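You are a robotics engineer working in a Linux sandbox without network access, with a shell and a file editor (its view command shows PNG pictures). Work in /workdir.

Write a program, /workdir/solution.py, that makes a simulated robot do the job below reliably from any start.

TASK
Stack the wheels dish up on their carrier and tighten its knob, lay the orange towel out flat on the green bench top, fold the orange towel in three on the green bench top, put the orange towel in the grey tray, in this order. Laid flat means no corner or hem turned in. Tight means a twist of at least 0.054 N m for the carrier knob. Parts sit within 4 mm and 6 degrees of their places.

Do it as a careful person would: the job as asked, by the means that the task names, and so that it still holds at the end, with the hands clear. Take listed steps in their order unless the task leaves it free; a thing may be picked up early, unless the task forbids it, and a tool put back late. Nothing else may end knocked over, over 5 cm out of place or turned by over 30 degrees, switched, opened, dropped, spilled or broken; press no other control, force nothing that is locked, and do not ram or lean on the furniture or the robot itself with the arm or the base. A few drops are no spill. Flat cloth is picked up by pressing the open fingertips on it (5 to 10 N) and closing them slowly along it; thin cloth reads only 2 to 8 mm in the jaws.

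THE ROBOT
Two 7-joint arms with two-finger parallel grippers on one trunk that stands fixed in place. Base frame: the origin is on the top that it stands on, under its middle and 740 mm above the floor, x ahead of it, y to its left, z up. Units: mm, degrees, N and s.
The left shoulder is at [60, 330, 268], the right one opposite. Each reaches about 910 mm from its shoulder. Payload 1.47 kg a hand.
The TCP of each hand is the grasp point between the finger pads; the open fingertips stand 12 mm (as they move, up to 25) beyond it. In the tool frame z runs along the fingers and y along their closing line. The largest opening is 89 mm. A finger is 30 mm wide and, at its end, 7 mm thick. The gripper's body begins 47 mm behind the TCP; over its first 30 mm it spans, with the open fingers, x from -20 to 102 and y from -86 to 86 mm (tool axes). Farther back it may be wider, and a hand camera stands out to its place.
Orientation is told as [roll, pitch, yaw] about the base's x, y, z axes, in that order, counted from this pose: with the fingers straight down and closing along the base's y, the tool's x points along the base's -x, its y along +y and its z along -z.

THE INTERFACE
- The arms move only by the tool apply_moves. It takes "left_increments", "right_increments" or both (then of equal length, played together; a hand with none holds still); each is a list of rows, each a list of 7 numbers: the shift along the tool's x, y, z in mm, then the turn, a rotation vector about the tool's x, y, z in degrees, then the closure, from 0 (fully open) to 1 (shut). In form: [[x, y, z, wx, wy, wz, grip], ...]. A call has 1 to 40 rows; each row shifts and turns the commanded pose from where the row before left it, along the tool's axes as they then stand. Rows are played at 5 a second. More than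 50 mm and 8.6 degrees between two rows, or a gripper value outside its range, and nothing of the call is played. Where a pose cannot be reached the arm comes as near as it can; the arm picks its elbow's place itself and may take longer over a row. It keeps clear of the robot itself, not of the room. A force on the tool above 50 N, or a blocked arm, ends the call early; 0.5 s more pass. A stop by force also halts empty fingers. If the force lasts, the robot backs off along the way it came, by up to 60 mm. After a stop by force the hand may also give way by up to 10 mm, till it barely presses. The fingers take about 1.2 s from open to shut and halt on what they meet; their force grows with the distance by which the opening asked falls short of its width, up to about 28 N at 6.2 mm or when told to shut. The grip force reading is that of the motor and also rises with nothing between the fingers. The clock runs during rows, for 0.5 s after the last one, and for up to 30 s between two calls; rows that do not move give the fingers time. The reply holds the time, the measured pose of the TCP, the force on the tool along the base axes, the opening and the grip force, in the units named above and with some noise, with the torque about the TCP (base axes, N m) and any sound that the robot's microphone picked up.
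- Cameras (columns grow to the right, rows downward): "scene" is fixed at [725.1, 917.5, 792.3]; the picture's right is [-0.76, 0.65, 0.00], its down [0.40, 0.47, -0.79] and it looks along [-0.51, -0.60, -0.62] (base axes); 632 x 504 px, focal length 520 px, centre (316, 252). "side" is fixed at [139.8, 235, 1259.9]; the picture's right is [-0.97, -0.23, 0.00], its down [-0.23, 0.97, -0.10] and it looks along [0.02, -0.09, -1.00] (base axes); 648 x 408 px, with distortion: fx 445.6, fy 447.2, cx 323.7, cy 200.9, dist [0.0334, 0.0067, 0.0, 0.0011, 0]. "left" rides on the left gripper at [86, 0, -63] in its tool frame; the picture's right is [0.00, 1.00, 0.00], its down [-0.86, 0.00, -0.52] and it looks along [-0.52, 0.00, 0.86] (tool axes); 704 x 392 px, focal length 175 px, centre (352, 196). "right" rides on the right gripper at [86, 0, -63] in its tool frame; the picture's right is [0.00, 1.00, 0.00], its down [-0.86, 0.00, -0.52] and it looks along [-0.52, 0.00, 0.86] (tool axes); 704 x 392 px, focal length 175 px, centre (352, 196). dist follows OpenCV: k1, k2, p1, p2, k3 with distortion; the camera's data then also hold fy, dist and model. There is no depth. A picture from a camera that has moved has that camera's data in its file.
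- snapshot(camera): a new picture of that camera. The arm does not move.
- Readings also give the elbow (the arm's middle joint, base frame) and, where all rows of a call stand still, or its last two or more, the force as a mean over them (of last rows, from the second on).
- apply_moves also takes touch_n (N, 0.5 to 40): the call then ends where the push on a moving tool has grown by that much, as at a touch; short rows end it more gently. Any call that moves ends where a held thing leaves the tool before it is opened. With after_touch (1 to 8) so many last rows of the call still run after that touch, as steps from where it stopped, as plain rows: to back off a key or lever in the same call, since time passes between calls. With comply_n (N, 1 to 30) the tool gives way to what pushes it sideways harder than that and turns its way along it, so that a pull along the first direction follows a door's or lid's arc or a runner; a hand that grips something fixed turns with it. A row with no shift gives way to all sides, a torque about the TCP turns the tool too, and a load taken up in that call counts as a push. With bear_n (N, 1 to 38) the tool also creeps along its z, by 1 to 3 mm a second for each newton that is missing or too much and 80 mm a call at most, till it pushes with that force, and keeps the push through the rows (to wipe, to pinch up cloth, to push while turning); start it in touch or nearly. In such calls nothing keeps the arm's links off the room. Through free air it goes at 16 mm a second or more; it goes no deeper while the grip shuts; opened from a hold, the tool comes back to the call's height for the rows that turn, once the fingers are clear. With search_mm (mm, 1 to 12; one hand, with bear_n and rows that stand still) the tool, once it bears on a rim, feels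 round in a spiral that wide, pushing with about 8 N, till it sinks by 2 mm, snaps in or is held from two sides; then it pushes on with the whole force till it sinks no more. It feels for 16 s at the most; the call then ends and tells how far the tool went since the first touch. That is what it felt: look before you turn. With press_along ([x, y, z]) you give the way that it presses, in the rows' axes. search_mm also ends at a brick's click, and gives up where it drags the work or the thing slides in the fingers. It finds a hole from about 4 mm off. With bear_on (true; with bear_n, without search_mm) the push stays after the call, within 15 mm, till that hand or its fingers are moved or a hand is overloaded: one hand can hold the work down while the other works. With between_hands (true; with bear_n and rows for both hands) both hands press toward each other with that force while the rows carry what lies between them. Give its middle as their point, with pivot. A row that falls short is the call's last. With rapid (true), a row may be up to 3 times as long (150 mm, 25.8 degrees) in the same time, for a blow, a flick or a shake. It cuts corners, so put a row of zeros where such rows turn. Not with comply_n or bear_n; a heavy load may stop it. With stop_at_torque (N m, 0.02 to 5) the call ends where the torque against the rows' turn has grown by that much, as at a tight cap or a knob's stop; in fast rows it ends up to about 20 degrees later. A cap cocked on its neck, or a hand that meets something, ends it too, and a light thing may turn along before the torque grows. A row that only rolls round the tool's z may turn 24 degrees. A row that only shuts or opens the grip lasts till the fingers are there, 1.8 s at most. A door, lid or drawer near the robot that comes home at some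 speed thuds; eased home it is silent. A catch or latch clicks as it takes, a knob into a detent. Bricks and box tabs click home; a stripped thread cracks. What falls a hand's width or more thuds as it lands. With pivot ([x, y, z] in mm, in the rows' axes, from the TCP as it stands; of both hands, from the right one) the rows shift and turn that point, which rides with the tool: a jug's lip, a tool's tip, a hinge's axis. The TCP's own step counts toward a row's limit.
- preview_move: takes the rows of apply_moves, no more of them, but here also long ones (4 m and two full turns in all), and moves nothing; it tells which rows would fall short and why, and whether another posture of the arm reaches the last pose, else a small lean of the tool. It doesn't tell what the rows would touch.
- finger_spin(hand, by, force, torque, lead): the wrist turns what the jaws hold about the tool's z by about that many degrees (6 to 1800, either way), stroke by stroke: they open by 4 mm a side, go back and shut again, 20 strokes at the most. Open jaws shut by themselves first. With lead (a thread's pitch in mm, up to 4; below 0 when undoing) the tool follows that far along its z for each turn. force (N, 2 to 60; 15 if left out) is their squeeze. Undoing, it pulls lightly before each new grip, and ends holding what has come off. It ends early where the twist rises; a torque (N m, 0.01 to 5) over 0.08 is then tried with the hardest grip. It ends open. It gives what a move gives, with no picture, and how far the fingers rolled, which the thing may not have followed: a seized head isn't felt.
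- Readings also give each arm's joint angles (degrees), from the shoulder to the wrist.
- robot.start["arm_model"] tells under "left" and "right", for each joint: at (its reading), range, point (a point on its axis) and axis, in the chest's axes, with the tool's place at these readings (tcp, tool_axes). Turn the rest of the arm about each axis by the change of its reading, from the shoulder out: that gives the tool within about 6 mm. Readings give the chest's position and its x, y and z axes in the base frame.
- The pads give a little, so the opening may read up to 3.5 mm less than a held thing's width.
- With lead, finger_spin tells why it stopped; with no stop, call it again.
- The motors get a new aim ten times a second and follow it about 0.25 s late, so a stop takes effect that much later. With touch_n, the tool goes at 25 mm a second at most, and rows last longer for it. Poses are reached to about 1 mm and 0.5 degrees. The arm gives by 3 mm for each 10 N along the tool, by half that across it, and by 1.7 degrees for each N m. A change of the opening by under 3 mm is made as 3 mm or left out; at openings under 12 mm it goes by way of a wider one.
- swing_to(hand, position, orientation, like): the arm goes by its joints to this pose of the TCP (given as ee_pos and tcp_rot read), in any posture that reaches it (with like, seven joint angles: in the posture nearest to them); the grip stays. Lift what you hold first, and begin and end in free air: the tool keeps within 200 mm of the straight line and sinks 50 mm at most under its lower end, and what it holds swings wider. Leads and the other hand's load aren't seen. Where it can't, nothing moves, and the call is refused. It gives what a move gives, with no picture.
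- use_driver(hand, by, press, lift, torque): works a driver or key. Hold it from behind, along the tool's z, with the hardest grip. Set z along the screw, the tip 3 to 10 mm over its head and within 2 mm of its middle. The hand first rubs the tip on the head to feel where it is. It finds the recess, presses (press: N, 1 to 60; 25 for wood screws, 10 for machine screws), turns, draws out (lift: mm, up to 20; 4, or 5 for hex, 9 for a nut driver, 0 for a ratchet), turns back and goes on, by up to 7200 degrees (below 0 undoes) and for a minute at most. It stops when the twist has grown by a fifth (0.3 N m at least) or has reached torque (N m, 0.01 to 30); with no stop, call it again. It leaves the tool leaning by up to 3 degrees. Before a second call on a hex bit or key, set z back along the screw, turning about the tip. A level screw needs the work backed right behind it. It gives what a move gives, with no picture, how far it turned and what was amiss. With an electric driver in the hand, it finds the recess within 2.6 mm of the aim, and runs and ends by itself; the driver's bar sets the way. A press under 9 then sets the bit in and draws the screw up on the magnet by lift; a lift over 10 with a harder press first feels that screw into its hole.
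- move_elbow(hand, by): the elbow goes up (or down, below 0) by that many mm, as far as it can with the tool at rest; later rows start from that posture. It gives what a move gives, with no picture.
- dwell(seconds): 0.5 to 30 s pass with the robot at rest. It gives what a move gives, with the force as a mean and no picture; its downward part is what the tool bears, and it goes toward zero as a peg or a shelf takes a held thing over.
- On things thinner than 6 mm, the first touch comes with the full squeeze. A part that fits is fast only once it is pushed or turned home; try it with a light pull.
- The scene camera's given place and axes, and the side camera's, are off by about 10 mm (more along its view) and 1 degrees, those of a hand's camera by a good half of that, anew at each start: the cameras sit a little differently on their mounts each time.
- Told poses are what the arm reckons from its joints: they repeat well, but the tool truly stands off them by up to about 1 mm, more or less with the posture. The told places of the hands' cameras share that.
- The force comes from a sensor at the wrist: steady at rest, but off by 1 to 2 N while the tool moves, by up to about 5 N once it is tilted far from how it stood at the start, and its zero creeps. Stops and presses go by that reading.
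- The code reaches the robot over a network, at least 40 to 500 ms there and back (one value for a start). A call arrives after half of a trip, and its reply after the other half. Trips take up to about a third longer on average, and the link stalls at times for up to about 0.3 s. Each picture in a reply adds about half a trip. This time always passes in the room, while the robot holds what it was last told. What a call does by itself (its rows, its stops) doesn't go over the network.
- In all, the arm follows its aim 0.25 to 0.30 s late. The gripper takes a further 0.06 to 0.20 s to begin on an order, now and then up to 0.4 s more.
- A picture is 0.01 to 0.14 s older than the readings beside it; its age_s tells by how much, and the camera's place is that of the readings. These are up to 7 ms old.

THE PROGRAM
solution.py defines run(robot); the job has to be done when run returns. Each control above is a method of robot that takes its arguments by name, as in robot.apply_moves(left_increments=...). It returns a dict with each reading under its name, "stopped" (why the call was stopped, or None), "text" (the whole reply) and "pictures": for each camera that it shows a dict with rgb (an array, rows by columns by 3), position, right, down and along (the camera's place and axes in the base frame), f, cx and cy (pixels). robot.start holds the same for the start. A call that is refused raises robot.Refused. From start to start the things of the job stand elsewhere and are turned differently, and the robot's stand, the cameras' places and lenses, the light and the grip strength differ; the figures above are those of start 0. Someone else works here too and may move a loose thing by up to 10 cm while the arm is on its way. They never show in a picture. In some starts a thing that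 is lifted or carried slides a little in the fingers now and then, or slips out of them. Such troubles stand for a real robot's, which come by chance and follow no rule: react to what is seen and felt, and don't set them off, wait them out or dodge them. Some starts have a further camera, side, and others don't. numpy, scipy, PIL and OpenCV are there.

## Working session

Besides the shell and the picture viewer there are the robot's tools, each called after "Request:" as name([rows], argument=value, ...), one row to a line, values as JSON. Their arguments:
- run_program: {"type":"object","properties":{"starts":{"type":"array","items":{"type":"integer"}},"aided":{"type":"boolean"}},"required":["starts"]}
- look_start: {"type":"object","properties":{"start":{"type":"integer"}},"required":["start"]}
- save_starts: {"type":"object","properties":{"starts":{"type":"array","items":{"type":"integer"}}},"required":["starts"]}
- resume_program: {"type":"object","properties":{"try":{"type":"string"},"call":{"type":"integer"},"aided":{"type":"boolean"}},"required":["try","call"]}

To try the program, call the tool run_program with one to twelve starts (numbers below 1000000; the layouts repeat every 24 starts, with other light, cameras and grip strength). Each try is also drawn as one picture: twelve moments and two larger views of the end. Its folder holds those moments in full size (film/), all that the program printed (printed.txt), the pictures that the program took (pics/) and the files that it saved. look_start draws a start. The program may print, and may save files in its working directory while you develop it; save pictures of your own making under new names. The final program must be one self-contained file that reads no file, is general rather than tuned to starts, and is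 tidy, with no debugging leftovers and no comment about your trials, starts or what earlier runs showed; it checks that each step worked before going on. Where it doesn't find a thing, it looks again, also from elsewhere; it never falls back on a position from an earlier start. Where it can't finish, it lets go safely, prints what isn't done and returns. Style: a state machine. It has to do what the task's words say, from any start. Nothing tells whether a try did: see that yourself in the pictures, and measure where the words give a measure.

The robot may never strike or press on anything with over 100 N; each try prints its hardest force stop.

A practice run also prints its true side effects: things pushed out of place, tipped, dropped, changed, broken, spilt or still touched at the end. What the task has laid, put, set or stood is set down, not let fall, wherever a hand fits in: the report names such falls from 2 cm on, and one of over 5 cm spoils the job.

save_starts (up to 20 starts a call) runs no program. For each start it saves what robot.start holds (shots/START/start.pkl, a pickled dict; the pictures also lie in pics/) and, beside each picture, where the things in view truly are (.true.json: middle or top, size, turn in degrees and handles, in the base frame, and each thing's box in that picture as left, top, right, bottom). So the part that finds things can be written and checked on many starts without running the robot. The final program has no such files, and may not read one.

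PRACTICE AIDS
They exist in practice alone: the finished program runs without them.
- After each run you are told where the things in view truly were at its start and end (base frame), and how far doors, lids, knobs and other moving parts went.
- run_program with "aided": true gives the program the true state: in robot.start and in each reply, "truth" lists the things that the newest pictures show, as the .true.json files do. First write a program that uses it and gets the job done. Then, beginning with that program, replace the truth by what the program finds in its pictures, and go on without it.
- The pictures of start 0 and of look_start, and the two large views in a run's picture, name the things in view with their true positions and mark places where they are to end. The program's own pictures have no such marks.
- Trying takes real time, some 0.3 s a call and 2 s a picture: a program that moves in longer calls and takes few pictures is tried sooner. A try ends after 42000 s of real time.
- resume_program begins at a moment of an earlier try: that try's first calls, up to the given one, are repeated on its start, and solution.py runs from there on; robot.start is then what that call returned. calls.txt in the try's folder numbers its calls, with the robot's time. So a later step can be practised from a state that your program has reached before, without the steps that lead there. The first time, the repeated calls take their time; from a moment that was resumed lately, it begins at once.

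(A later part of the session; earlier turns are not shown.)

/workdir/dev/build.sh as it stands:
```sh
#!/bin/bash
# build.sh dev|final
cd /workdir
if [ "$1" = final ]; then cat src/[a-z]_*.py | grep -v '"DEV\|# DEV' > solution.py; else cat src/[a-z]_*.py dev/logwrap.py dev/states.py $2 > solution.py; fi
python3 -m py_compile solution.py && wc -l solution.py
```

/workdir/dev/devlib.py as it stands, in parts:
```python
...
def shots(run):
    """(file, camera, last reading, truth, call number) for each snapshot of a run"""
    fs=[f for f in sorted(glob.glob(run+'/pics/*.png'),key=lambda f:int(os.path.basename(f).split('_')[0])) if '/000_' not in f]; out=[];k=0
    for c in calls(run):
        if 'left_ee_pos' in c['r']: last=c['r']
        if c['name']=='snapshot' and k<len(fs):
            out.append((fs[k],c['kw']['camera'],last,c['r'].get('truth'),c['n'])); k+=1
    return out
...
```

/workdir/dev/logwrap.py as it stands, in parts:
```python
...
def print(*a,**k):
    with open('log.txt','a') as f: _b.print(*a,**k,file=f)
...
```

```bash
cd /workdir; cat src/f_towel.py
```

```text
# --------------------------------------------------------------------------------- the towel

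HEM_INSET = 12.0  # of a pinch, from the edge of the cloth
CREASE_AT = 115.0  # a third of the towel's length, less what the bends take up
STRIP_HANG = 240.0  # of the folded towel, held by one end
SCOOPS = ((20.0, 56.0), (-20.0, 66.0), (-25.0, 52.0), (30.0, 70.0), (10.0, 62.0))  # twist and opening, tried in turn
MOST_DRAGS = 4

# The two corners of a short hem, and by how many mm it misses lying flat (below 0 where it does).
Hem = namedtuple("Hem", "left right flaw")


def corner_hold(corner, line):
    """A hold just inside the corner, across whichever of its sides runs more nearly along the line."""
    turn = min((wrap(bearing(arm) - line, 180.0) for arm in corner.arms), key=abs)
    return Hold(corner.point + corner.inward * (17.0 if corner.merit > 0.6 else 23.0), line + turn)


def pair_merit(outline, one, two):
    """How much two corners look like the ends of one short hem."""
    line, apart = two.point - one.point, length(two.point - one.point)
    aimed = [max(arm @ unit(way * line) for arm in corner.arms) for corner, way in ((one, 1), (two, -1))]
    steps = (one.index - two.index) % len(outline.points)
    run = Outline.STEP * min(steps, len(outline.points) - steps)
    whole = math.exp(-((apart - TOWEL_WIDTH) / 14.0) ** 2 - ((run - apart) / 25.0) ** 2)
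    return (one.merit + two.merit + 0.4 * sum(aimed) + whole
            - max(run - 290.0, 0.0) / 70.0 - max(170.0 - run, 0.0) / 50.0 - max(apart - 275.0, 0.0) / 100.0)


def ends_of(oblong):
    """The middles of the two short sides, by their bearings."""
    return {end: oblong.centre + compass(end) * oblong.length / 2 for end in (oblong.angle, oblong.angle + 180.0)}


def lift_stations(station, middle, hang):
    """Stations that draw a lying cloth up over its middle without dragging it."""
    return [np.array([*(station[:2] + part * (middle - station[:2])), z, station[3], 0.94 * station[4]])
            for part, z in ((0.0, station[2] + 35.0), (0.3, 0.55 * hang), (1.0, hang + 10.0))]


def fold_shifts(way, travel):
    """Shifts that carry a crease `travel` along the way, high enough to lift the trailing layer off the rest."""
    return [np.array([*(compass(way) * run), z]) for run, z in (
        (5.0, 25.0), (50.0, 60.0), (110.0, 92.0), (travel - 74.0, 80.0), (travel - 39.0, 57.0), (travel - 12.0, 27.0), (travel, 8.0))]


class TowelWork:
    """The states that lay the towel out, fold it and put it in the tray."""

    def __init__(self, cell):
        self.cell, self.arms = cell, cell.arms
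        self.outline = self.shape = self.clasp = None
        self.lay_side = self.drag_way = 0.0
        self.lifts = self.drags = self.scoops = 0
        self.spreads = []  # how much of the towel lay open at each lift by two corners
        self.flaws = []  # by how much it missed lying flat, each time since it was laid down
        self.next_hem = np.zeros(2)  # the direction of the hem by which it is best lifted
        self.was_held_lengthwise = self.was_flat = self.is_pleated = self.is_stowed = False

    # Sensing.

    def see_towel(self):
        cell = self.cell
        if cell.towel is None:
            raise Setback("the towel is not in view")
        long_way = self.shape.angle if self.shape else 0.0
        size = (TOWEL_WIDTH, TOWEL_LENGTH / 3) if self.is_pleated else (TOWEL_LENGTH, TOWEL_WIDTH)
        for z in (245.0, 300.0):
            view = cell.look_down_on(oblong_corners(Oblong(cell.towel, long_way, *size), -30.0), z)
            self.outline = Outline(view, cell.towel, cell.floor(cell.towel) + (6.0 if self.is_pleated else 2.0))
            moved = length(self.outline.box.centre - cell.towel)
            cell.towel, long_way = self.outline.box[:2]
            if self.outline.is_whole and moved < 90.0:
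                break
        self.shape = self.outline.box
        cell.notice_moves(view)
        print("DEV outline", np.round([*cell.towel, *self.outline.box[1:], self.outline.area / 910.0]), self.outline.is_whole)

    def see_hem(self, way):
        """The short hem on that side, from right above it, where a raised edge does not look longer."""
        box = self.shape
        strip = Oblong(box.centre + compass(way) * box.length / 2, way, 0.0, box.width)
        outline = Outline(self.cell.look_down_on(oblong_corners(strip, -30.0), 170.0, ahead=75.0), box.centre)
        left, right = outline.tip(way + 45.0), outline.tip(way - 45.0)
        flaws = (TOWEL_WIDTH - 14.0 - length(left - right), outline.shortfalls(left, right).max() - 7.0,
                 outline.bluntness(way + 45.0) - 8.5, outline.bluntness(way - 45.0) - 8.5,
                 -3.0 - self.cell.clearance(resampled([left, right], 20)).min())
        print("DEV hem", round(way), np.round(flaws))
        return Hem(left, right, max(flaws))

    def spread(self):
        """The share of the towel's area that its outline covers."""
        return self.outline.area / (TOWEL_LENGTH * TOWEL_WIDTH)

    def is_spread(self):
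        """Whether the towel is nearly all open, and nearly all on the free bench."""
        return (self.spread() > 0.85 and abs(self.shape.width - TOWEL_WIDTH) < 24.0
                and self.cell.clearance(self.outline.points).min() > -25.0)

    def is_flat(self):
        """Whether all four sides are full and all four corners square. If not, the worse hem is to trail or hang."""
        ahead, behind = self.see_hem(self.drag_way), self.see_hem(self.drag_way + 180.0)
        side_flaw = TOWEL_LENGTH - 14.0 - min(length(ahead.left - behind.right), length(ahead.right - behind.left))
        self.flaws.append(max(ahead.flaw, behind.flaw, side_flaw))
        print("DEV flat", np.round([length(ahead.left - behind.right), length(ahead.right - behind.left)]), round(self.flaws[-1], 1))
        if ahead.flaw > max(behind.flaw, 0.0):
            self.drag_way += 180.0
        self.next_hem = compass(self.drag_way)
        return self.flaws[-1] < 3.0 * (self.drags > 1) + max(self.lifts - 12, 0)

    def is_folded(self, slack):
        """Whether the outline is that of the towel folded in three."""
        box = self.outline.box
        print("DEV shape", np.round(box[2:]), round(self.outline.area / (box.length * box.width), 3))
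        return (max(abs(box.length - TOWEL_WIDTH), abs(box.width - TOWEL_LENGTH / 3)) < slack
                and self.outline.area > (box.length - slack / 2) * (box.width - slack / 2))

    def hangs_by_one_hand(self):
        return bool(self.clasp) and len(self.clasp.holds) == 2 and sum(map(self.arms.holds, HANDS)) == 1

    def may_stow_again(self):
        return isinstance(self.clasp, Scoop) and self.clasp.is_holding() and len(self.clasp.ways_tried) < 4

    # Planning.

    def is_worth_smoothing(self):
        """Whether the towel lies open, and has no gross flaw that the last drag left as it was."""
        is_stubborn = len(self.flaws) > 1 and self.flaws[-1] > 10.0 and abs(self.flaws[-1] - self.flaws[-2]) < 6.0
        return self.is_spread() and self.drags < MOST_DRAGS and not is_stubborn and not self.was_held_lengthwise

    def idle_lifts(self):
        """How many lifts in a row have not opened the towel any further."""
        gains = [spread > max(self.spreads[:index], default=0.0) + 0.03 for index, spread in enumerate(self.spreads)]
        return gains[::-1].index(True)

    def corner_pairs(self):
        """(merit, clasp) for the pairs of corners that look most like the ends of a short hem."""
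        corners, change = self.outline.corners(), 0.2 + 0.3 * min(self.idle_lifts() + len(self.flaws), 2)
        pairs = sorted(((pair_merit(self.outline, one, two) + change * self.next_hem @ unit(one.point + two.point - 2 * self.cell.towel),
                         one, two) for one, two in product(corners, corners)
                        if length(one.point - two.point) > 140.0 and abs(wrap(bearing(one.point - two.point) - 90.0)) < 100.0),
                       key=lambda pair: -pair[0])
        for merit, one, two in pairs[:5]:
            line = bearing(one.point - two.point)
            yield merit, plan_clasp(self.cell, {"left": corner_hold(one, line), "right": corner_hold(two, line)})

    def long_sides(self):
        """(merit, clasp) for the long sides. One that is turned in runs less straight, and falls open if it hangs."""
        box, outline = self.shape, self.outline
        for way in (box.angle + 90.0, box.angle - 90.0):
            bend = outline.shortfalls(outline.tip(way + 45.0), outline.tip(way - 45.0))[2:-2].std()
            for clasp in self.hem_clasps(Oblong(box.centre, way, box.width, box.length), way + 180.0, 16.0, (25.0, 45.0)):
                yield 5.0 + 0.8 * self.next_hem @ compass(way) - 0.3 * min(bend, 4.0), clasp

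    def choose_clasp(self):
        """A short hem; a long side where that has not helped; a single corner where nothing else has."""
        cell, idle, spread = self.cell, self.idle_lifts(), self.spread()
        options = [(0.5 * corner.merit, plan_clasp(cell, {hand: corner_hold(corner, bearing(corner.inward) + 90.0)}))
                   for corner in self.outline.corners() for hand in HANDS]
        options += [(-0.5, plan_clasp(cell, {hand: Hold(cell.towel, 90.0)})) for hand in HANDS]
        if idle < (2 if spread < 0.65 else 7):
            options += self.corner_pairs()
        if idle in (1, 2, 5) and 0.65 < spread < 0.94 and self.shape.length > TOWEL_LENGTH - 36.0:
            options += self.long_sides()
        print("DEV corners", idle, [(round(merit, 1), round(clasp.score)) for merit, clasp in options if len(clasp.holds) == 2])
        return max(options, key=lambda pair: pair[0] + 0.012 * pair[1].score + 0.03 * min(pair[1].score + 35.0, 0.0))[1]

    def inside_hem(self, point, inward, inset):
        """The point on the line through the given one that lies `inset` inside the outline."""
        line = point + np.outer(np.arange(-20.0, 45.0), compass(inward))
        return next((place for place in line if self.outline.depth(place) >= 0.0), point) + inset * compass(inward)

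    def hem_clasps(self, box, inward, inset, margins, onward=()):
        """Two-handed clasps of the hem from which `inward` leads over the cloth, each margin in from its ends."""
        middle = box.centre - compass(inward) * box.length / 2
        for hem in (hem for hem in (wrap(inward + 90.0), wrap(inward - 90.0)) if abs(wrap(hem - 90.0)) < 110.0):
            for margin in margins:
                ends = {hand: middle + SIDE[hand] * compass(hem) * (box.width / 2 - margin) for hand in HANDS}
                clasp = plan_clasp(self.cell, {hand: Hold(self.inside_hem(ends[hand], inward, inset), hem) for hand in HANDS}, onward)
                clasp.score -= 0.3 * (margin - margins[0])
                yield clasp

    def free_run(self, box, way, most):
        """How far, up to `most`, the towel can move this way and stay clear of things."""
        hem, runs = resampled(oblong_corners(box._replace(angle=way))[:2], 20), np.arange(5.0, most + 1.0, 5.0)
        least = min(14.0, self.cell.clearance(hem).min() - 3.0)
        clear = self.cell.clearance(hem + runs[:, None, None] * compass(way)).min(1) > least
        return runs[np.logical_and.accumulate(clear)].max(initial=0.0)

    def lay_options(self, site):
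        """(merit, way, stations) for laying the hanging towel on the site, best with room to drag it back."""
        hem, span = self.clasp.station[3:]
        ends = hem + wrap(site.angle + 90.0 - hem, 180.0) + np.array([-180.0, 0.0, 180.0])
        for end in ends[(np.abs(wrap(ends - 90.0)) < 112.0) & (np.abs(ends - hem) <= 180.0)] if span else ends:
            for merit, way in ((0.0, end + self.lay_side), (-40.0, end - self.lay_side)):
                for beyond in {0.0, self.free_run(site, way, 45.0 - self.free_run(site, way + 180.0, 25.0))}:
                    lay = lay_stations(site.centre + beyond * compass(way), way, end, span, site.length)
                    stations = [*approach(self.clasp, self.clasp.station, lay[0], site.length), *lay]
                    yield merit + 0.2 * beyond + self.clasp.plan(stations)[0], way, stations

    def choose_lay(self):
        """(site, way, stations); a poorer site is weighed only while it could still win."""
        size = (TOWEL_WIDTH, TOWEL_LENGTH) if self.was_held_lengthwise else (TOWEL_LENGTH, TOWEL_WIDTH)
        best = (-math.inf,)
        for score, site in sorted(lay_sites(self.cell, *size), key=lambda pair: -pair[0]):
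            if score - 8.0 > best[0]:
                merit, way, stations = max(self.lay_options(site), key=lambda option: option[0])
                best = max(best, (score + merit, site, way, stations), key=lambda option: option[0])
        return best[1:]

    def drag_option(self, way):
        """(run, clasp) for drawing the towel along this way by the hem on that side."""
        clasp = max(self.hem_clasps(self.shape, way + 180.0, 30.0, (30.0, 50.0)), key=lambda clasp: clasp.score)
        return clasp.slide_range(way, self.free_run(self.shape, way, 45.0)) * (clasp.score > -70.0), clasp

    def scoop_options(self, edges):
        """Every way to scoop at these edges, each given under its bearing from the strip."""
        return [Scoop(self.cell, hand, edges[end], end, side, *SCOOPS[self.scoops % len(SCOOPS)])
                for hand, end, side in product(HANDS, edges, (-1.0, 1.0))]

    def stow_option(self, scoop, start, way):
        """(merit, stations to the tray, stations into it) for laying the hanging strip down along this way.

        Its tail is drawn over the tray's rim, which keeps it from tucking under. The fingertips stay
        just off the tray's floor, which they would drag along.
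        """
        cell, ahead = self.cell, azimuth(scoop.hand, self.cell.tray.centre) - scoop.to_hem[scoop.hand]
        lay = lay_stations(cell.tray.centre + 7.0 * compass(way), way, ahead + wrap(way - ahead), 0.0, TOWEL_WIDTH, scoop.gathered, 56.0)
        lay[:, 2] += np.where(lay[:, 2] > 20.0, TRAY_HEIGHT, TRAY_FLOOR + 2.0)
        lay = np.insert(lay, -1, raised(lay[-1], 7.0), axis=0)
        there = [*approach(scoop, start, lay[0], STRIP_HANG), raised(lay[0], 20.0)]
        cramped = 0.1 * max(-cell.bench.margin(lay[0]), 0.0) + 0.5 * max(110.0 - length(lay[0, :2] - cell.carrier), 0.0)
        return scoop.plan([start, *there, *lay])[0] - cramped - 0.02 * abs(lay[0, 3] - start[3]), there, lay

    def stow_way(self, scoop):
        """(merit, way) of the better direction in which to lay the strip into the tray."""
        start, angle = lift_stations(scoop.station, self.shape.centre, STRIP_HANG)[-1], self.cell.tray.angle
        return max((self.stow_option(scoop, start, way)[0] - 60.0 * sum(abs(wrap(way - tried)) < 90.0 for tried in scoop.ways_tried), way)
                   for way in (angle, angle + 180.0))

    # States.

    def check_towel(self):
        self.see_towel()
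        self.is_pleated = self.is_pleated and self.is_folded(36.0 if self.scoops else 28.0)
        if self.is_pleated:
            return State.SCOOP_TOWEL
        self.drag_way += wrap(self.shape.angle - self.drag_way, 180.0)
        self.was_flat = self.is_spread() and self.is_flat()
        if self.was_flat and self.drags:
            return State.FOLD_TOWEL
        return State.SMOOTH_TOWEL if self.is_worth_smoothing() else State.LIFT_TOWEL

    def lift_towel(self):
        """Lift the towel by its corners and let it hang out."""
        self.spreads.append(self.spread())
        clasp = self.clasp = self.choose_clasp()
        self.lifts += 1
        self.spreads *= len(clasp.holds) == 2
        self.lay_side = math.copysign(90.0, wrap(bearing(clasp.station[:2] - self.cell.towel) - clasp.station[3]))
        if not clasp.take(self.outline):
            return State.CHECK_TOWEL
        clasp.carry(lift_stations(clasp.station, self.cell.towel, TOWEL_LENGTH))
        if len(clasp.holds) == 2:
            clasp.stretch()
        if not clasp.is_holding():
            raise Setback("the towel slipped out")
        return State.LAY_TOWEL

    def lay_towel(self):
        """Lay the hanging towel down on a free place, with the same side up as it was taken."""
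        if not self.clasp.is_holding():
            self.clasp = self.clasp.remaining()
            self.cell.go(self.clasp.poses)
        self.was_held_lengthwise = self.clasp.station[4] > TOWEL_WIDTH
        site, way, stations = self.choose_lay()
        print("DEV site", np.round([*site.centre, site.angle, self.clasp.station[4]]))
        print("DEV side", "same" if abs(way - stations[-1][3] - self.lay_side) < 1 else "flip", round(way))
        self.clasp.carry(stations)
        self.clasp.let_go()
        self.cell.towel, self.shape, self.next_hem = site.centre, site, compass(way + 180.0)
        self.drag_way, self.drags, self.flaws = way + 180.0, 0, []
        return State.CHECK_TOWEL

    def smooth_towel(self):
        """Draw the towel along the bench by one hem, under the fingertips, so that the rest pulls straight."""
        way = self.drag_way
        run, clasp = self.drag_option(way)
        if run < 25.0 and not self.was_flat and self.drag_option(way + 180.0)[0] > run:
            way += 180.0
            run, clasp = self.drag_option(way)
        print("DEV drag", round(way), run, round(clasp.score))
        if run < 15.0:
            return State.FOLD_TOWEL if self.was_flat else State.LIFT_TOWEL
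        if clasp.press(self.outline, 16.0, 4.5):
            clasp.slide(run * compass(way))
        self.drags += 1
        return State.CHECK_TOWEL

    def fold_towel(self):
        """Pinch up a crease a third of the way along and carry it to the far hem, which pleats the towel in three."""
        shape, options, self.scoops = self.shape, [], 0
        for way in (shape.angle, shape.angle + 180.0):
            strip = Oblong(shape.centre + compass(way) * TOWEL_LENGTH / 3, way + 90.0, TOWEL_WIDTH, TOWEL_LENGTH / 3)
            in_reach = max(scoop.score for scoop in self.scoop_options(ends_of(strip)))
            shifts = fold_shifts(way, shape.length - CREASE_AT - 12.0)
            for clasp in self.hem_clasps(shape, way, CREASE_AT, (25.0, 45.0, 60.0), shifts[2::2]):
                clasp.wrists, stations = Clasp.UNTWISTED, [shifted(clasp.station, by) for by in shifts]
                options.append((clasp.score + clasp.plan(stations)[0] + 0.5 * in_reach, clasp, stations, strip))
        _, clasp, stations, strip = max(options, key=lambda option: option[0])
        print("DEV fold", round(strip.angle - 90), round(clasp.score), round(clasp.station[4]))
        if clasp.take(self.outline):
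            clasp.carry(stations, step=16.0)
            clasp.let_go()
            self.cell.towel, self.shape, self.is_pleated = strip.centre, strip, True
        return State.CHECK_TOWEL

    def scoop_towel(self):
        """Take the folded towel by one end and let it hang."""
        cell, shape = self.cell, self.shape
        if not self.scoops:
            cell.look_at_tray()
        edges = {end: self.inside_hem(edge, end + 180.0, 0.0) for end, edge in ends_of(shape).items()}
        scoop = self.clasp = max(self.scoop_options(edges), key=lambda scoop: scoop.score + self.stow_way(scoop)[0])
        print("DEV stow", scoop.hand, round(scoop.station[3]), round(scoop.score), np.round(self.stow_way(scoop)))
        self.scoops += 1
        if not scoop.take(self.outline):
            return State.CHECK_TOWEL
        high = lift_stations(scoop.station, shape.centre, STRIP_HANG)[1:]
        scoop.go_on_from_here()
        scoop.carry(high, step=24.0)
        if not scoop.is_holding():
            raise Setback("a layer of the towel slipped out")
        return State.STOW_TOWEL

    def stow_towel(self):
        """Bring the hanging strip to the tray, see that the tray is still there, and lay the strip into it."""
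        cell, scoop = self.cell, self.clasp
        scoop.go_on_from_here()
        way = self.stow_way(scoop)[1]
        scoop.ways_tried.append(way)
        scoop.carry(self.stow_option(scoop, scoop.station, way)[1])
        cell.notice_moves(cell.look(scoop.hand))
        way += wrap(cell.tray.angle - way, 180.0)
        scoop.carry(self.stow_option(scoop, scoop.station, way)[2], step=20.0)
        scoop.let_go(lean=scoop.poses[scoop.hand][4:])
        cell.towel = cell.tray.centre
        return State.CHECK_TRAY

    def check_tray(self):
        cell = self.cell
        self.outline = Outline(cell.look_at_tray(), cell.towel, TRAY_FLOOR + 6.0)
        self.is_stowed = self.is_folded(36.0) and tray_outline(cell.tray).gap(self.outline.points).max() < 1.0
        print("DEV outline", np.round([*self.outline.box.centre, *self.outline.box[1:], self.outline.area / 910.0]), self.is_stowed)
        return State.DONE if self.is_stowed else State.CHECK_TOWEL
```

```bash
cd /workdir; cat dev/stows.py; python3 dev/stows.py 020 023 2>&1 | tail -40
```

```text
import sys; sys.path.insert(0,'/workdir/dev')
from devlib import *
m=load()
for run in sorted(sum((glob.glob('/workdir/runs/%s*'%r) for r in sys.argv[1:]),[])):
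    if not os.path.exists(run+'/states.pkl'): continue
    S=states(run); C=calls(run)
    def truth(n,name,back=False):
        for c in (C[::-1] if back else C):
            if (c['n']<=n if back else c['n']>n):
                t=[t for t in c['r'].get('truth') or [] if t['name']==name and 'centre' in t or t['name']==name and 'own_corners' in t]
                if t: return t[0]
    for s,nx in zip(S,S[1:]):
        if s['state']=='STOW_TOWEL' and nx['state']=='CHECK_TRAY':
            sc=nx['towel']['clasp'][2]; way=sc['ways_tried'][1][-1][1]; tw=m.SCOOPS[(nx['towel']['scoops'][1]-1)%5][0]
            t=truth(nx['n'],'orange towel'); tr=truth(nx['n'],'grey tray'); t0=truth(s['n'],'grey tray',True)
            P=m.turned(np.array(t['own_corners'])[:,:2]-tr['centre'][:2],-(way+m.wrap(tr['yaw']+90-way,180)))
            o=np.argsort(P[:,0]); tail,head=P[o[:2]],P[o[2:]]
            print(run[-12:].replace('start',''),'tw',tw,'side',sc['side'][1],'tail',tail.mean(0).round(),'head',head.mean(0).round(),'skew %.0f'%m.bearing(head.mean(0)-tail.mean(0)),'maxy %.0f'%np.abs(P[:,1]).max(),'top',t['top_z'],'tray',m.turned(np.subtract(tr['centre'],t0['centre'])[:2],-way).round())
020_105 tw -20.0 side 1.0 tail [-125.   38.] head [119. -17.] skew -13 maxy 72 top 22.0 tray [0. 0.]
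020_106 tw 20.0 side -1.0 tail [-123.  -12.] head [127.  16.] skew 6 maxy 72 top 32.0 tray [0. 0.]
020_109 tw -25.0 side -1.0 tail [-92.  15.] head [132. -28.] skew -11 maxy 76 top 36.0 tray [0. 0.]
020_110 tw -25.0 side -1.0 tail [-114.   36.] head [133. -17.] skew -12 maxy 84 top 25.0 tray [ 1. -0.]
020_111 tw 20.0 side -1.0 tail [-124.  -16.] head [118.   9.] skew 6 maxy 72 top 30.0 tray [0. 0.]
020_112 tw 20.0 side 1.0 tail [-127.   -5.] head [122.  13.] skew 4 maxy 76 top 28.0 tray [0. 0.]
020_124 tw -25.0 side 1.0 tail [-103.  -14.] head [122. -20.] skew -1 maxy 73 top 32.0 tray [0. 0.]
023_102 tw 20.0 side -1.0 tail [-123.  -30.] head [111.   5.] skew 8 maxy 90 top 27.0 tray [15.  7.]
023_104 tw -20.0 side 1.0 tail [-118.   49.] head [116. -21.] skew -17 maxy 83 top 27.0 tray [0. 0.]
023_104 tw -25.0 side -1.0 tail [-77.  41.] head [134. -47.] skew -23 maxy 95 top 28.0 tray [22. -4.]
023_104 tw 10.0 side -1.0 tail [-111.   26.] head [129.   1.] skew -6 maxy 70 top 30.0 tray [0. 0.]
023_105 tw 20.0 side 1.0 tail [-118.   -2.] head [116.  19.] skew 5 maxy 65 top 33.0 tray [0. 0.]
023_106 tw 20.0 side -1.0 tail [-124.  -18.] head [112.   7.] skew 6 maxy 63 top 27.0 tray [15.  5.]
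023_109 tw -25.0 side -1.0 tail [-112.   32.] head [128. -24.] skew -13 maxy 80 top 31.0 tray [0. 0.]
023_115 tw -20.0 side 1.0 tail [-128.   30.] head [118. -22.] skew -12 maxy 97 top 24.0 tray [25. -9.]
/023_97 tw 20.0 side 1.0 tail [-129.   21.] head [118.  12.] skew -2 maxy 73 top 22.0 tray [9. 2.]
```

```bash
cd /workdir; python3 dev/rs.py 023_start124 | tr '\n' ' ' | cut -c1-3000; echo; cat dev/rs.py; cat tmp/x12.py; cat dev/tuck.py; cat dev/resume.py
```

```text
SURVEY#0 CHECK_CARRIER#24 PICK_PART#26 BRING_OVER_ROD#33 THREAD_WHEEL#36 CHECK_CARRIER#40 PICK_PART#42 BRING_OVER_ROD#49 THREAD_WHEEL#52 CHECK_CARRIER#56 PICK_PART#58 BRING_OVER_ROD#65 THREAD_WHEEL#68 CHECK_CARRIER#74 PICK_PART#76 BRING_OVER_ROD#84 THREAD_WHEEL#87 CHECK_CARRIER#90 PICK_PART#92 BRING_OVER_ROD#99 START_KNOB#102 TIGHTEN_KNOB#131 CHECK_CARRIER#134 CHECK_TOWEL#136 LIFT_TOWEL#138 LAY_TOWEL#147 CHECK_TOWEL#159 LIFT_TOWEL#161 LAY_TOWEL#170 CHECK_TOWEL#173 LIFT_TOWEL#176 LAY_TOWEL#187 CHECK_TOWEL#190 LIFT_TOWEL#192 LAY_TOWEL#198 CHECK_TOWEL#201 LIFT_TOWEL#203 LAY_TOWEL#211 CHECK_TOWEL#214 LIFT_TOWEL#217 LAY_TOWEL#225 CHECK_TOWEL#228 LIFT_TOWEL#230 LAY_TOWEL#242 CHECK_TOWEL#245 SMOOTH_TOWEL#258 CHECK_TOWEL#264 SMOOTH_TOWEL#272 CHECK_TOWEL#286 SMOOTH_TOWEL#292 CHECK_TOWEL#298 SMOOTH_TOWEL#304 CHECK_TOWEL#313 LIFT_TOWEL#325 LAY_TOWEL#336 CHECK_TOWEL#338 SMOOTH_TOWEL#346 CHECK_TOWEL#354 SMOOTH_TOWEL#365 CHECK_TOWEL#372 SMOOTH_TOWEL#380 CHECK_TOWEL#395 SMOOTH_TOWEL#403 CHECK_TOWEL#411 

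"""rs.py RUN_startS call [xfile]: dev build that goes on from the state saved at that call"""
import sys,pickle,base64,os,json,zlib
run='/workdir/runs/'+sys.argv[1]; S=[]
with open(run+'/states.pkl','rb') as f:
    while True:
        try: S.append(pickle.load(f))
        except EOFError: break
if len(sys.argv)<3: print(' '.join('%s#%d'%(s['state'],s['n']) for s in S)); sys.exit()
s=[s for s in S if s['n']==int(sys.argv[2])][0]
first=json.loads(open(run+'/calls.json').readline())['r']; s['model']=first.get('arm_model') or json.load(open('/workdir/dev/mounts.json'))['model']
x="import base64 as _64, zlib as _z\n_S=_pk.loads(_z.decompress(_64.b64decode(%r)))\n"%base64.b64encode(zlib.compress(pickle.dumps(s))).decode()+'''
def _resumed(robot):
    robot.n=_S['n']; robot.start={**robot.dwell(seconds=0.5),'arm_model':_S['model']}
    job=Job(robot); return job,_restore(job,_S)
def _go(job,state,until=(),steps=200,seconds=900):
    t0=job.cell.arms.reading['clock']
    for k in range(steps):
        print('DEV',state.name,job.robot.n,job.cell.arms.reading['clock'],job.cell.stacked,job.cell.carrier); state=job.step(state)
        if state is State.DONE or state.name in until or job.cell.arms.reading['clock']>t0+seconds: break
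    print('DEV end',state.name,job.robot.n); return state
def _run(robot):
    _go(*_resumed(robot),**%s)
'''%(os.environ.get('GO','{}'))
if len(sys.argv)>3: x+=open(sys.argv[3]).read()
open('/workdir/tmp/x.py','w').write(x); os.system('/workdir/dev/build.sh dev /workdir/tmp/x.py'); print(s['state'])
def _tops(robot,label):
    T=[t for t in robot.snapshot(camera='left').get('truth') or [] if t['name'] in('dish wheel','wheel carrier')]
    print('X',label,robot.n,[(t.get('tilt'),t.get('yaw'),np.round(t['centre']).astype(int).tolist()) for t in T])
def _run(robot):
    job,state=_resumed(robot); a=job.cell.arms; a.aim['left']=a.pose('left'); cell=job.cell
    job.carrier.let_go(59.0); view=cell.look('left'); print('X',cell.see_carrier(view),hangs_askew(view,cell.carrier,4))
    state=job.step(State.TAKE_OFF_WHEEL); _tops(robot,'off')
    _go(job,state,until=['START_KNOB'],seconds=100); _tops(robot,'end')
"""true inward displacement of each corner after each action (^ = raised)"""
import sys,re,json,numpy as np
I=np.array([(-178,-127),(-178,127),(178,127),(178,-127)],float)
def tuck(C):
    best=None
    for m in (1,-1):
        J=I*[1,m]; w=np.ones(4)
        for k in range(12):
            a=J-np.average(J,0,w); b=C[:,:2]-np.average(C[:,:2],0,w); t=np.arctan2((w*(a[:,0]*b[:,1]-a[:,1]*b[:,0])).sum(),(w*(a*b).sum(1)).sum())
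            e=np.linalg.norm(a@np.array([[np.cos(t),np.sin(t)],[-np.sin(t),np.cos(t)]])-b,axis=1); w=1/(3+e)**1.5
        if best is None or e.sum()<best.sum(): best=e
    return ','.join('%d%s%d'%(i,'^' if C[i,2]>2.5 else '_',x) for i,x in enumerate(best) if x>11) or 'ok'
for s in sys.argv[2:]:
    s,*lim=s.split(':'); run=f'/workdir/runs/{sys.argv[1]}_start{s}'; T={};O={}
    for l in open(run+'/calls.json'):
        if '"truth"' in l:
            c=json.loads(l); t=[t for t in c['r'].get('truth') or [] if t['name']=='orange towel']
            if t: T[c['n']]=np.array(t[0]['own_corners']); O[c['n']]=t[0]['lies_open']
    out=[];st=None
    for l in open(run+'/log.txt'):
        w=l.split()
        if w[0]=='DEV' and w[1].endswith('_TOWEL'):
            st,n=w[1],int(w[2])
            if lim and n>int(lim[0]): break
            if st in('LIFT_TOWEL','SMOOTH_TOWEL','FOLD_TOWEL'):
                k=max(k for k in T if k<=n); C=T[k]; out.append('[%s]'%(tuck(C) if O[k]>.8 else O[k]))
            if st=='FOLD_TOWEL' and not lim: break
        if l.startswith('DEV pinch') and st in('LIFT_TOWEL','SMOOTH_TOWEL'):
            d=[np.linalg.norm(C[:,:2]-np.array(eval(m))[:2],axis=1) for m in re.findall(r'array\((\[.*?\])\)',l)]
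            out.append(('| L' if st=='LIFT_TOWEL' else 'd')+''.join(str(x.argmin()) if x.min()<(32 if st=='LIFT_TOWEL' else 99) else 'x' for x in d))
    print(s,' '.join(out))
def _job(robot,s):
    """a Job in the towel stage, set up from a resumed moment"""
    robot.start={**robot.dwell(seconds=0.5),'arm_model':_M['model']}
    job=Job(robot); cell=job.cell
    cell.hand_eye.mount={h:np.array(m) for h,m in _M[str(s)].items()}; cell.stacked=4; job.carrier.knob_is_tight=True
    b=cell.bench=Bench.__new__(Bench); lo,hi=_M['bench'][str(s)]
    b.corners=np.array([(lo[0],lo[1]),(hi[0],lo[1]),(hi[0],hi[1]),(lo[0],hi[1])],float); b.inward=turned(unit(np.roll(b.corners,-1,0)-b.corners),90.); b.low,b.high=np.array(lo),np.array(hi)
    cell.carrier=np.array(_M['carrier'][str(s)]); t=_M['tray'][str(s)]; cell.tray=Fit(np.array(t[:2]),t[2],0.,1.)
    return job
def _T(robot,label='',cam='scene'):
    t=[t for t in robot.snapshot(camera=cam).get('truth') or [] if t['name']=='orange towel']
    if not t: print('X',label,'not in view'); return None
    t=t[0]; print('X',label,'#%d'%robot.n,t['lies_open'],'z',t['top_z'],t.get('size'),np.round(t['own_corners']).astype(int).tolist()); return t
```

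```bash
cd /workdir; python3 dev/tale.py 023 124 | cut -c1-220 | tail -60; cat dev/devlib.py
```

```text
124 @238.7 31 |#138 s173 65 |#161 s222 55 |#176 s226 58 |#192 one s0 40 |#203 s216 84 |#217 s240 75 |#230 s207 88 (51) d45 93 (18) d15 96 (11) d15 96 (9) d25 94 (9) |#325 s225 92 (25) d25 97 (9) d20 98 (8) d25 98 (8) d25
import sys,glob,json,os,pickle,numpy as np,cv2
np.set_printoptions(precision=1,suppress=True,linewidth=200)
def load():
    import types
    m=types.ModuleType('sol'); sys.modules['sol']=m
    for f in sorted(glob.glob('/workdir/src/[a-z]_*.py')): exec(compile(open(f).read(),f,'exec'),m.__dict__)
    return m
def pic(f):
    d=json.load(open(f[:-4]+'.json')); d={k:(np.array(v) if isinstance(v,list) else v) for k,v in d.items()}; d['rgb']=cv2.imread(f)[:,:,::-1].copy(); return d
def calls(run): return [json.loads(l) for l in open(run+'/calls.json')]
def shots(run):
    """(file, camera, last reading, truth, call number) for each snapshot of a run"""
    fs=[f for f in sorted(glob.glob(run+'/pics/*.png'),key=lambda f:int(os.path.basename(f).split('_')[0])) if '/000_' not in f]; out=[];k=0
    for c in calls(run):
        if 'left_ee_pos' in c['r']: last=c['r']
        if c['name']=='snapshot' and k<len(fs):
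            out.append((fs[k],c['kw']['camera'],last,c['r'].get('truth'),c['n'])); k+=1
    return out
def layout(s):
    th={}
    for f in glob.glob(f'/workdir/shots/{s}/pics/*.true.json'):
        for t in json.load(open(f))['things']:
            t.pop('box',None); th[json.dumps(t)]=t
    return list(th.values())
def grid(ims,cols):
    H=max(i.shape[0] for i in ims);W=max(i.shape[1] for i in ims)
    M=np.zeros((-(-len(ims)//cols)*H,cols*W,3),np.uint8)
    for k,i in enumerate(ims): M[k//cols*H:k//cols*H+i.shape[0],k%cols*W:k%cols*W+i.shape[1]]=i
    return M
def states(run):
    L=[]
    with open(run+'/states.pkl','rb') as f:
        while True:
            try: L.append(pickle.load(f))
            except EOFError: return L
```

```bash
cd /workdir; python3 dev/tuck.py 023 124 104 105 109 115 97 102 106; python3 dev/tuck.py 020 115 112; python3 dev/tuck.py 016 100 113; cat dev/sn.py; python3 - <<'E'
import sys; sys.path.insert(0,'/workdir/dev')
from devlib import *
for f,cam,last,tr,n in shots('/workdir/runs/023_start124'):
    if 300<n<326:
        t=[t for t in tr or [] if t['name']=='orange towel']
        print(n,cam,os.path.basename(f),t[0] if t and n>312 and n<316 else '')
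E
```

```text
124 [0.3] | Lxx [0.63] | L0x [0.57] | L2x [0.58] | L0 [0.42] | L23 [0_26,1_63,3_104] | L2x [0.73] | L10 [1_60] d23 [1_35] d10 [1_29] d23 [1_28] d10 [1_26] | L23 [0_17,1_40] d10 [1_24] d23 [1_24] d10 [1_21] d23
104 [0.43] | Lx3 [1_24,2_62,3_49] | L10 [0_33,1^53] [0_33,1^53] | L23 [1_25,3_15] d23 [1_24,3_11] d10 [1_20] d23 [1_22] d10 [1_20] | L23 [2^11,3_13] d10 [ok] d23 [ok]
105 [0.37] | L23 [2_51,3_25] d10 [2_56,3_12] d10 [2_57,3_13] | L10 [3_12] d23 [ok]
109 [0.34] | L23 [2_52,3_56] d10 [2_59] d10 [2_58] | L10 [1_16] d23 [ok]
115 [0.4] | L23 [2_49,3_22] d10 [2_56] | L10 [3_14] d23 [ok]
97 [0.32] | L2x [0_72,1_79,3^75] | L2x [0_52,1_65,3_93] | L2x [0_62,1_75,3^82] | L2x [0_42,1_55,3^106] | L10 [1_21] d23 [ok]
102 [0.4] | L23 [3_12] d10 [ok] d23 [ok]
106 [0.36] | L23 [2_27,3_16] d10 [ok] d23 [ok]
115 [0.4] | L23 [2_48,3_20] d10 [2_53,3_13] d23 [2_50,3_13] d10 [2_51,3_13] d10 [2_53,3_11] | L10 [1_19] d23 [ok]
112 [0.38] | L23 [0^18,1_37,2_28,3_36] [0^18,1_37,2_28,3_36] | L23 [2_25,3_15] d10 [2_20,3_11] d10 [2_11] d23 [2_17]
100 [0.3] | Lxx [0.61] | L10 [2^11,3_11] d23 [ok]
113 [0.35] | L21 [0.36] | L21 [0.46] | L23 [1^22,3_21] d10 [1^14]
"""sn.py RUN_startS:call ... : those snapshots side by side (tmp/b.png)"""
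import sys; sys.path.insert(0,'/workdir/dev')
from devlib import *
ims=[]
for a in sys.argv[1:]:
    run,n=a.split(':'); f,cam,last,tr,n=[x for x in shots('/workdir/runs/'+run) if x[4]>=int(n)][0]
    im=cv2.imread(f); cv2.putText(im,f'{run} #{n} {cam}',(4,14),0,.5,(255,255,255)); ims.append(im); print(f)
cv2.imwrite('/workdir/tmp/b.png',grid(ims,2))
302 left 350_left.png 
304 left 352_left.png 
307 left 355_left.png 
316 right 365_right.png 
318 right 367_right.png 
325 left 374_left.png 
```

```bash
cd /workdir; grep -n "class Outline" -A 130 src/b_vision.py
```

```text
335:class Outline:
336-    """The towel's outline in plan, counterclockwise, as one view shows it."""
337-
338-    STEP = 2.0
339-
340-    def __init__(self, view, near, z=2.0):
341-        grid = level_grid(near - 330.0, near + 330.0, 1.0, z)
342-        mask = (view.sample(view.warmth(), grid, -1.0) > 0.12).astype(np.uint8)
343-        loops = cv2.findContours(mask, cv2.RETR_EXTERNAL, cv2.CHAIN_APPROX_NONE)[0]
344-        loop = max(loops, key=cv2.contourArea, default=None)
345-        if loop is None or cv2.contourArea(loop) < 6000.0:
346-            raise Setback("the towel is not where it was")
347-        closed = np.concatenate([loop[:1, 0], loop[::-1, 0]]) + grid[0, 0, :2]
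348-        run = np.concatenate([[0.0], np.cumsum(length(np.diff(closed, axis=0)))])
349-        points = np.stack([np.interp(np.arange(0.0, run[-1], self.STEP), run, axis) for axis in closed.T], -1)
350-        self.points = (np.roll(points, 1, 0) + 2 * points + np.roll(points, -1, 0)) / 4
351-        self.area = cv2.contourArea(loop)
352-        self.is_whole = view.shows(np.column_stack([points, np.full(len(points), z)])).all()
353-        centre, sides, angle = cv2.minAreaRect(self.points.astype(np.float32))
354-        self.box = Oblong(np.array(centre), wrap(angle + 90.0 * (sides[1] > sides[0]), 180.0), max(sides), min(sides))
355-
356-    def depth(self, point):
357-        """How far inside the outline the point lies."""
358-        return cv2.pointPolygonTest(self.points.astype(np.float32), tuple(map(float, point[:2])), True)
359-
360-    def tip(self, way):
361-        """The point that lies farthest along the bearing."""
362-        return self.points[(self.points @ compass(way)).argmax()]
363-
364-    def bluntness(self, way):
365-        """How far the tip along this diagonal falls short of the square corner that its two sides would make."""
366-        near = self.points[length(self.points - self.tip(way)) < 60.0] - self.tip(way)
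367-        return sum((near @ compass(way + turn)).max() for turn in (-45.0, 45.0)) / math.sqrt(2.0)
368-
369-    def shortfalls(self, one, two):
370-        """How far the outline falls short of the straight line between two of its points, all along it."""
371-        return np.array([-self.depth(point) for point in resampled([one, two], 25)])
372-
373-    def is_still_in(self, view, near):
374-        """Whether a later view shows this outline around the given point."""
375-        points = level_grid(near - 48.0, near + 49.0, 6.0, 2.0).reshape(-1, 3)
376-        depths = np.array([self.depth(point) for point in points])
377-        parallax = 8.0 if self.area > 0.85 * self.box.length * self.box.width else 18.0
378-        telling = view.shows(points) & (np.abs(depths) > parallax)
379-        cloth = view.sample(view.towel_mask(), points, 0.0) > 0.5
380-        return cloth[telling & (depths > 0)].sum() >= 0.75 * (telling & (depths > 0)).sum() and (
381-            cloth[telling & (depths < 0)].sum() <= 0.3 * (telling & (depths < 0)).sum())
382-
383-    def corners(self):
384-        """The tips of the outline; their merit is near 1 where they look like a corner of the cloth."""
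385-        points = self.points
386-        turn = wrap(bearing(np.roll(points, -9, 0) - points) - bearing(points - np.roll(points, 9, 0)))
387-        peaks = (turn > 32.0) & (turn == np.max([np.roll(turn, by) for by in range(-8, 9)], axis=0))
388-        corners = []
389-        for index in np.flatnonzero(peaks):
390-            sides = [points[(index + way * np.arange(2, 46)) % len(points)] for way in (1, -1)]
391-            arms = [unit(side[10] - side[1]) for side in sides]
392-            straight = [self.straight_run(side) for side in sides]
393-            angle = (bearing(arms[1]) - bearing(arms[0])) % 360.0
394-            merit = math.exp(-((angle - 88.0) / 26.0) ** 2) * (0.3 + 0.4 * min(straight) + 0.3 * max(straight))
395-            corners.append(Corner(points[index], compass(bearing(arms[0]) + angle / 2), angle, arms, merit, index))
396-        return corners
397-
398-    @staticmethod
399-    def straight_run(side):
400-        """The part of a stretch of outline that runs straight from its start."""
401-        for end in range(4, len(side)):
402-            if np.abs((side[:end] - side[0]) @ turned(unit(side[end] - side[0]), 90.0)).max() > 2.5:
403-                return end / len(side)
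404-        return 1.0
405-
406-
407-class HandEye:
408-    """Works out how the hand cameras really sit, from hubs seen from several poses."""
409-
410-    SPREAD = np.array([6.0, 6.0, 8.0, 0.8, 0.8, 0.8])
411-
412-    def __init__(self):
413-        self.mount = {hand: np.zeros(6) for hand in HANDS}
414-        self.marks = {hand: [] for hand in HANDS}
415-        self.sightings = {hand: [] for hand in HANDS}
416-
417-    def is_known(self, hand):
418-        return len(self.sightings[hand]) >= 2 * len(self.marks[hand]) + 2
419-
420-    def learn(self, hand, view, fits):
421-        marks = self.marks[hand]
422-        for fit in fits:
423-            if fit.share < 0.85:
424-                continue
425-            gate = (0.03 if self.is_known(hand) else 0.12) * length(at_height(fit.centre, 0) - view.position)
426-            gaps = [length(mark - fit.centre) for mark in marks] + [gate]
427-            index = int(np.argmin(gaps))
428-            if index == len(marks):
429-                marks.append(fit.centre)
430-            pixel = view.project(at_height(fit.centre, HUB_HEIGHT))
431-            self.sightings[hand].append((index, *told_place(view.picture), pixel))
432-        if len(self.sightings[hand]) > len(marks):
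433-            self.solve(hand, view)
434-
435-    def solve(self, hand, lens):
436-        index, positions, axes, pixels = (np.array(column) for column in zip(*self.sightings[hand]))
437-
438-        def misses(unknowns):
439-            places, turns = mounted(positions, axes, unknowns[:6])
440-            hubs = np.column_stack([unknowns[6:].reshape(-1, 2)[index], np.full(len(index), HUB_HEIGHT)])
441-            local = ((hubs - places)[:, None] @ turns)[:, 0]
442-            miss = (lens.middle + lens.focal * local[:, :2] / local[:, 2:] - pixels) / (0.25 + 40.0 / local[:, 2:])
443-            return np.concatenate([miss.ravel(), unknowns[:6] / self.SPREAD])
444-
445-        guess = np.concatenate([self.mount[hand], np.ravel(self.marks[hand])])
446-        answer = least_squares(misses, guess, loss="soft_l1", f_scale=2.0, max_nfev=25).x
447-        self.mount[hand], self.marks[hand] = answer[:6], list(answer[6:].reshape(-1, 2))
```

```bash
cd /workdir; python3 dev/sn.py 023_start124:302 023_start124:304 023_start124:316 023_start124:318; grep -n "DEV hem\|DEV flat\|DEV drag" runs/023_start124/log.txt | tail -40 | tr '\n' ';'; python3 - <<'E'
import sys; sys.path.insert(0,'/workdir/dev')
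from devlib import *
for f,cam,last,tr,n in shots('/workdir/runs/023_start124'):
    t=[t for t in tr or [] if t['name']=='orange towel']
    if n in(316,) and t: print(n,t[0])
E
```

```text
/workdir/runs/023_start124/pics/350_left.png
/workdir/runs/023_start124/pics/352_left.png
/workdir/runs/023_start124/pics/365_right.png
/workdir/runs/023_start124/pics/367_right.png
116:DEV hem 336 [ -3.  -7.  -4.  -3. -69.];118:DEV hem 516 [-22.  -5.  -4.   8. -33.];119:DEV flat [291. 336.] 50.8;121:DEV drag 336 45.0 -4;125:DEV hem 335 [ -5.  -7.  -4.  -4. -27.];126:DEV hem 515 [ -4.  -7.  -6.  14. -57.];127:DEV flat [324. 341.] 18.0;129:DEV drag 515 15.0 -16;133:DEV hem 334 [ -9.  -7.  -5.  -4. -35.];134:DEV hem 514 [ -7.  -7.  -6.   8. -42.];135:DEV flat [331. 346.] 10.8;137:DEV drag 334 15.0 -3;141:DEV hem 334 [-11.  -7.  -5.  -4. -21.];142:DEV hem 514 [ -5.  -7.  -6.   8. -55.];143:DEV flat [333. 345.] 8.7;145:DEV drag 514 25.0 -16;149:DEV hem 334 [ -5.  -7.  -4.  -5. -46.];150:DEV hem 514 [-11.  -7.  -6.   6. -30.];151:DEV flat [333. 344.] 8.6;164:DEV hem 145 [ -6.  -7.  -6.   5. -85.];165:DEV hem 325 [-22.  -7.  -6.  -6. -28.];166:DEV flat [332. 317.] 25.2;168:DEV drag 505 25.0 -12;173:DEV hem 324 [-14.  -7.  -4.  -4. -38.];174:DEV hem 504 [-11.  -7.  -6.   6. -61.];175:DEV flat [333. 344.] 9.4;177:DEV drag 324 20.0 -7;181:DEV hem 324 [-16.  -7.  -5.  -4. -19.];183:DEV hem 504 [ -6.  -7.  -5.   5. -79.];184:DEV flat [334. 346.] 7.8;186:DEV drag 504 25.0 -11;191:DEV hem 322 [-14.  -7.  -5.  -5. -40.];192:DEV hem 502 [ -9.  -7.  -5.   4. -58.];193:DEV flat [334. 346.] 7.6;195:DEV drag 322 25.0 -10;199:DEV hem 322 [-11.  -7.  -5.  -4. -23.];201:DEV hem 502 [ -6.  -7.  -5.   5. -81.];202:DEV flat [333. 345.] 9.1;316 {'name': 'orange towel', 'centre': [286.0, 206.0, 2.0], 'corners':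 [[501.0, 245.0, 1.0], [195.0, 389.0, 1.0], [69.0, 169.0, 1.0], [387.0, 17.0, 1.0]], 'top_z': 8.0, 'own_corners': [[69.0, 169.0, 1.0], [191.0, 375.0, 1.0], [501.0, 245.0, 1.0], [387.0, 17.0, 1.0]], 'lies_open': 0.99}
```

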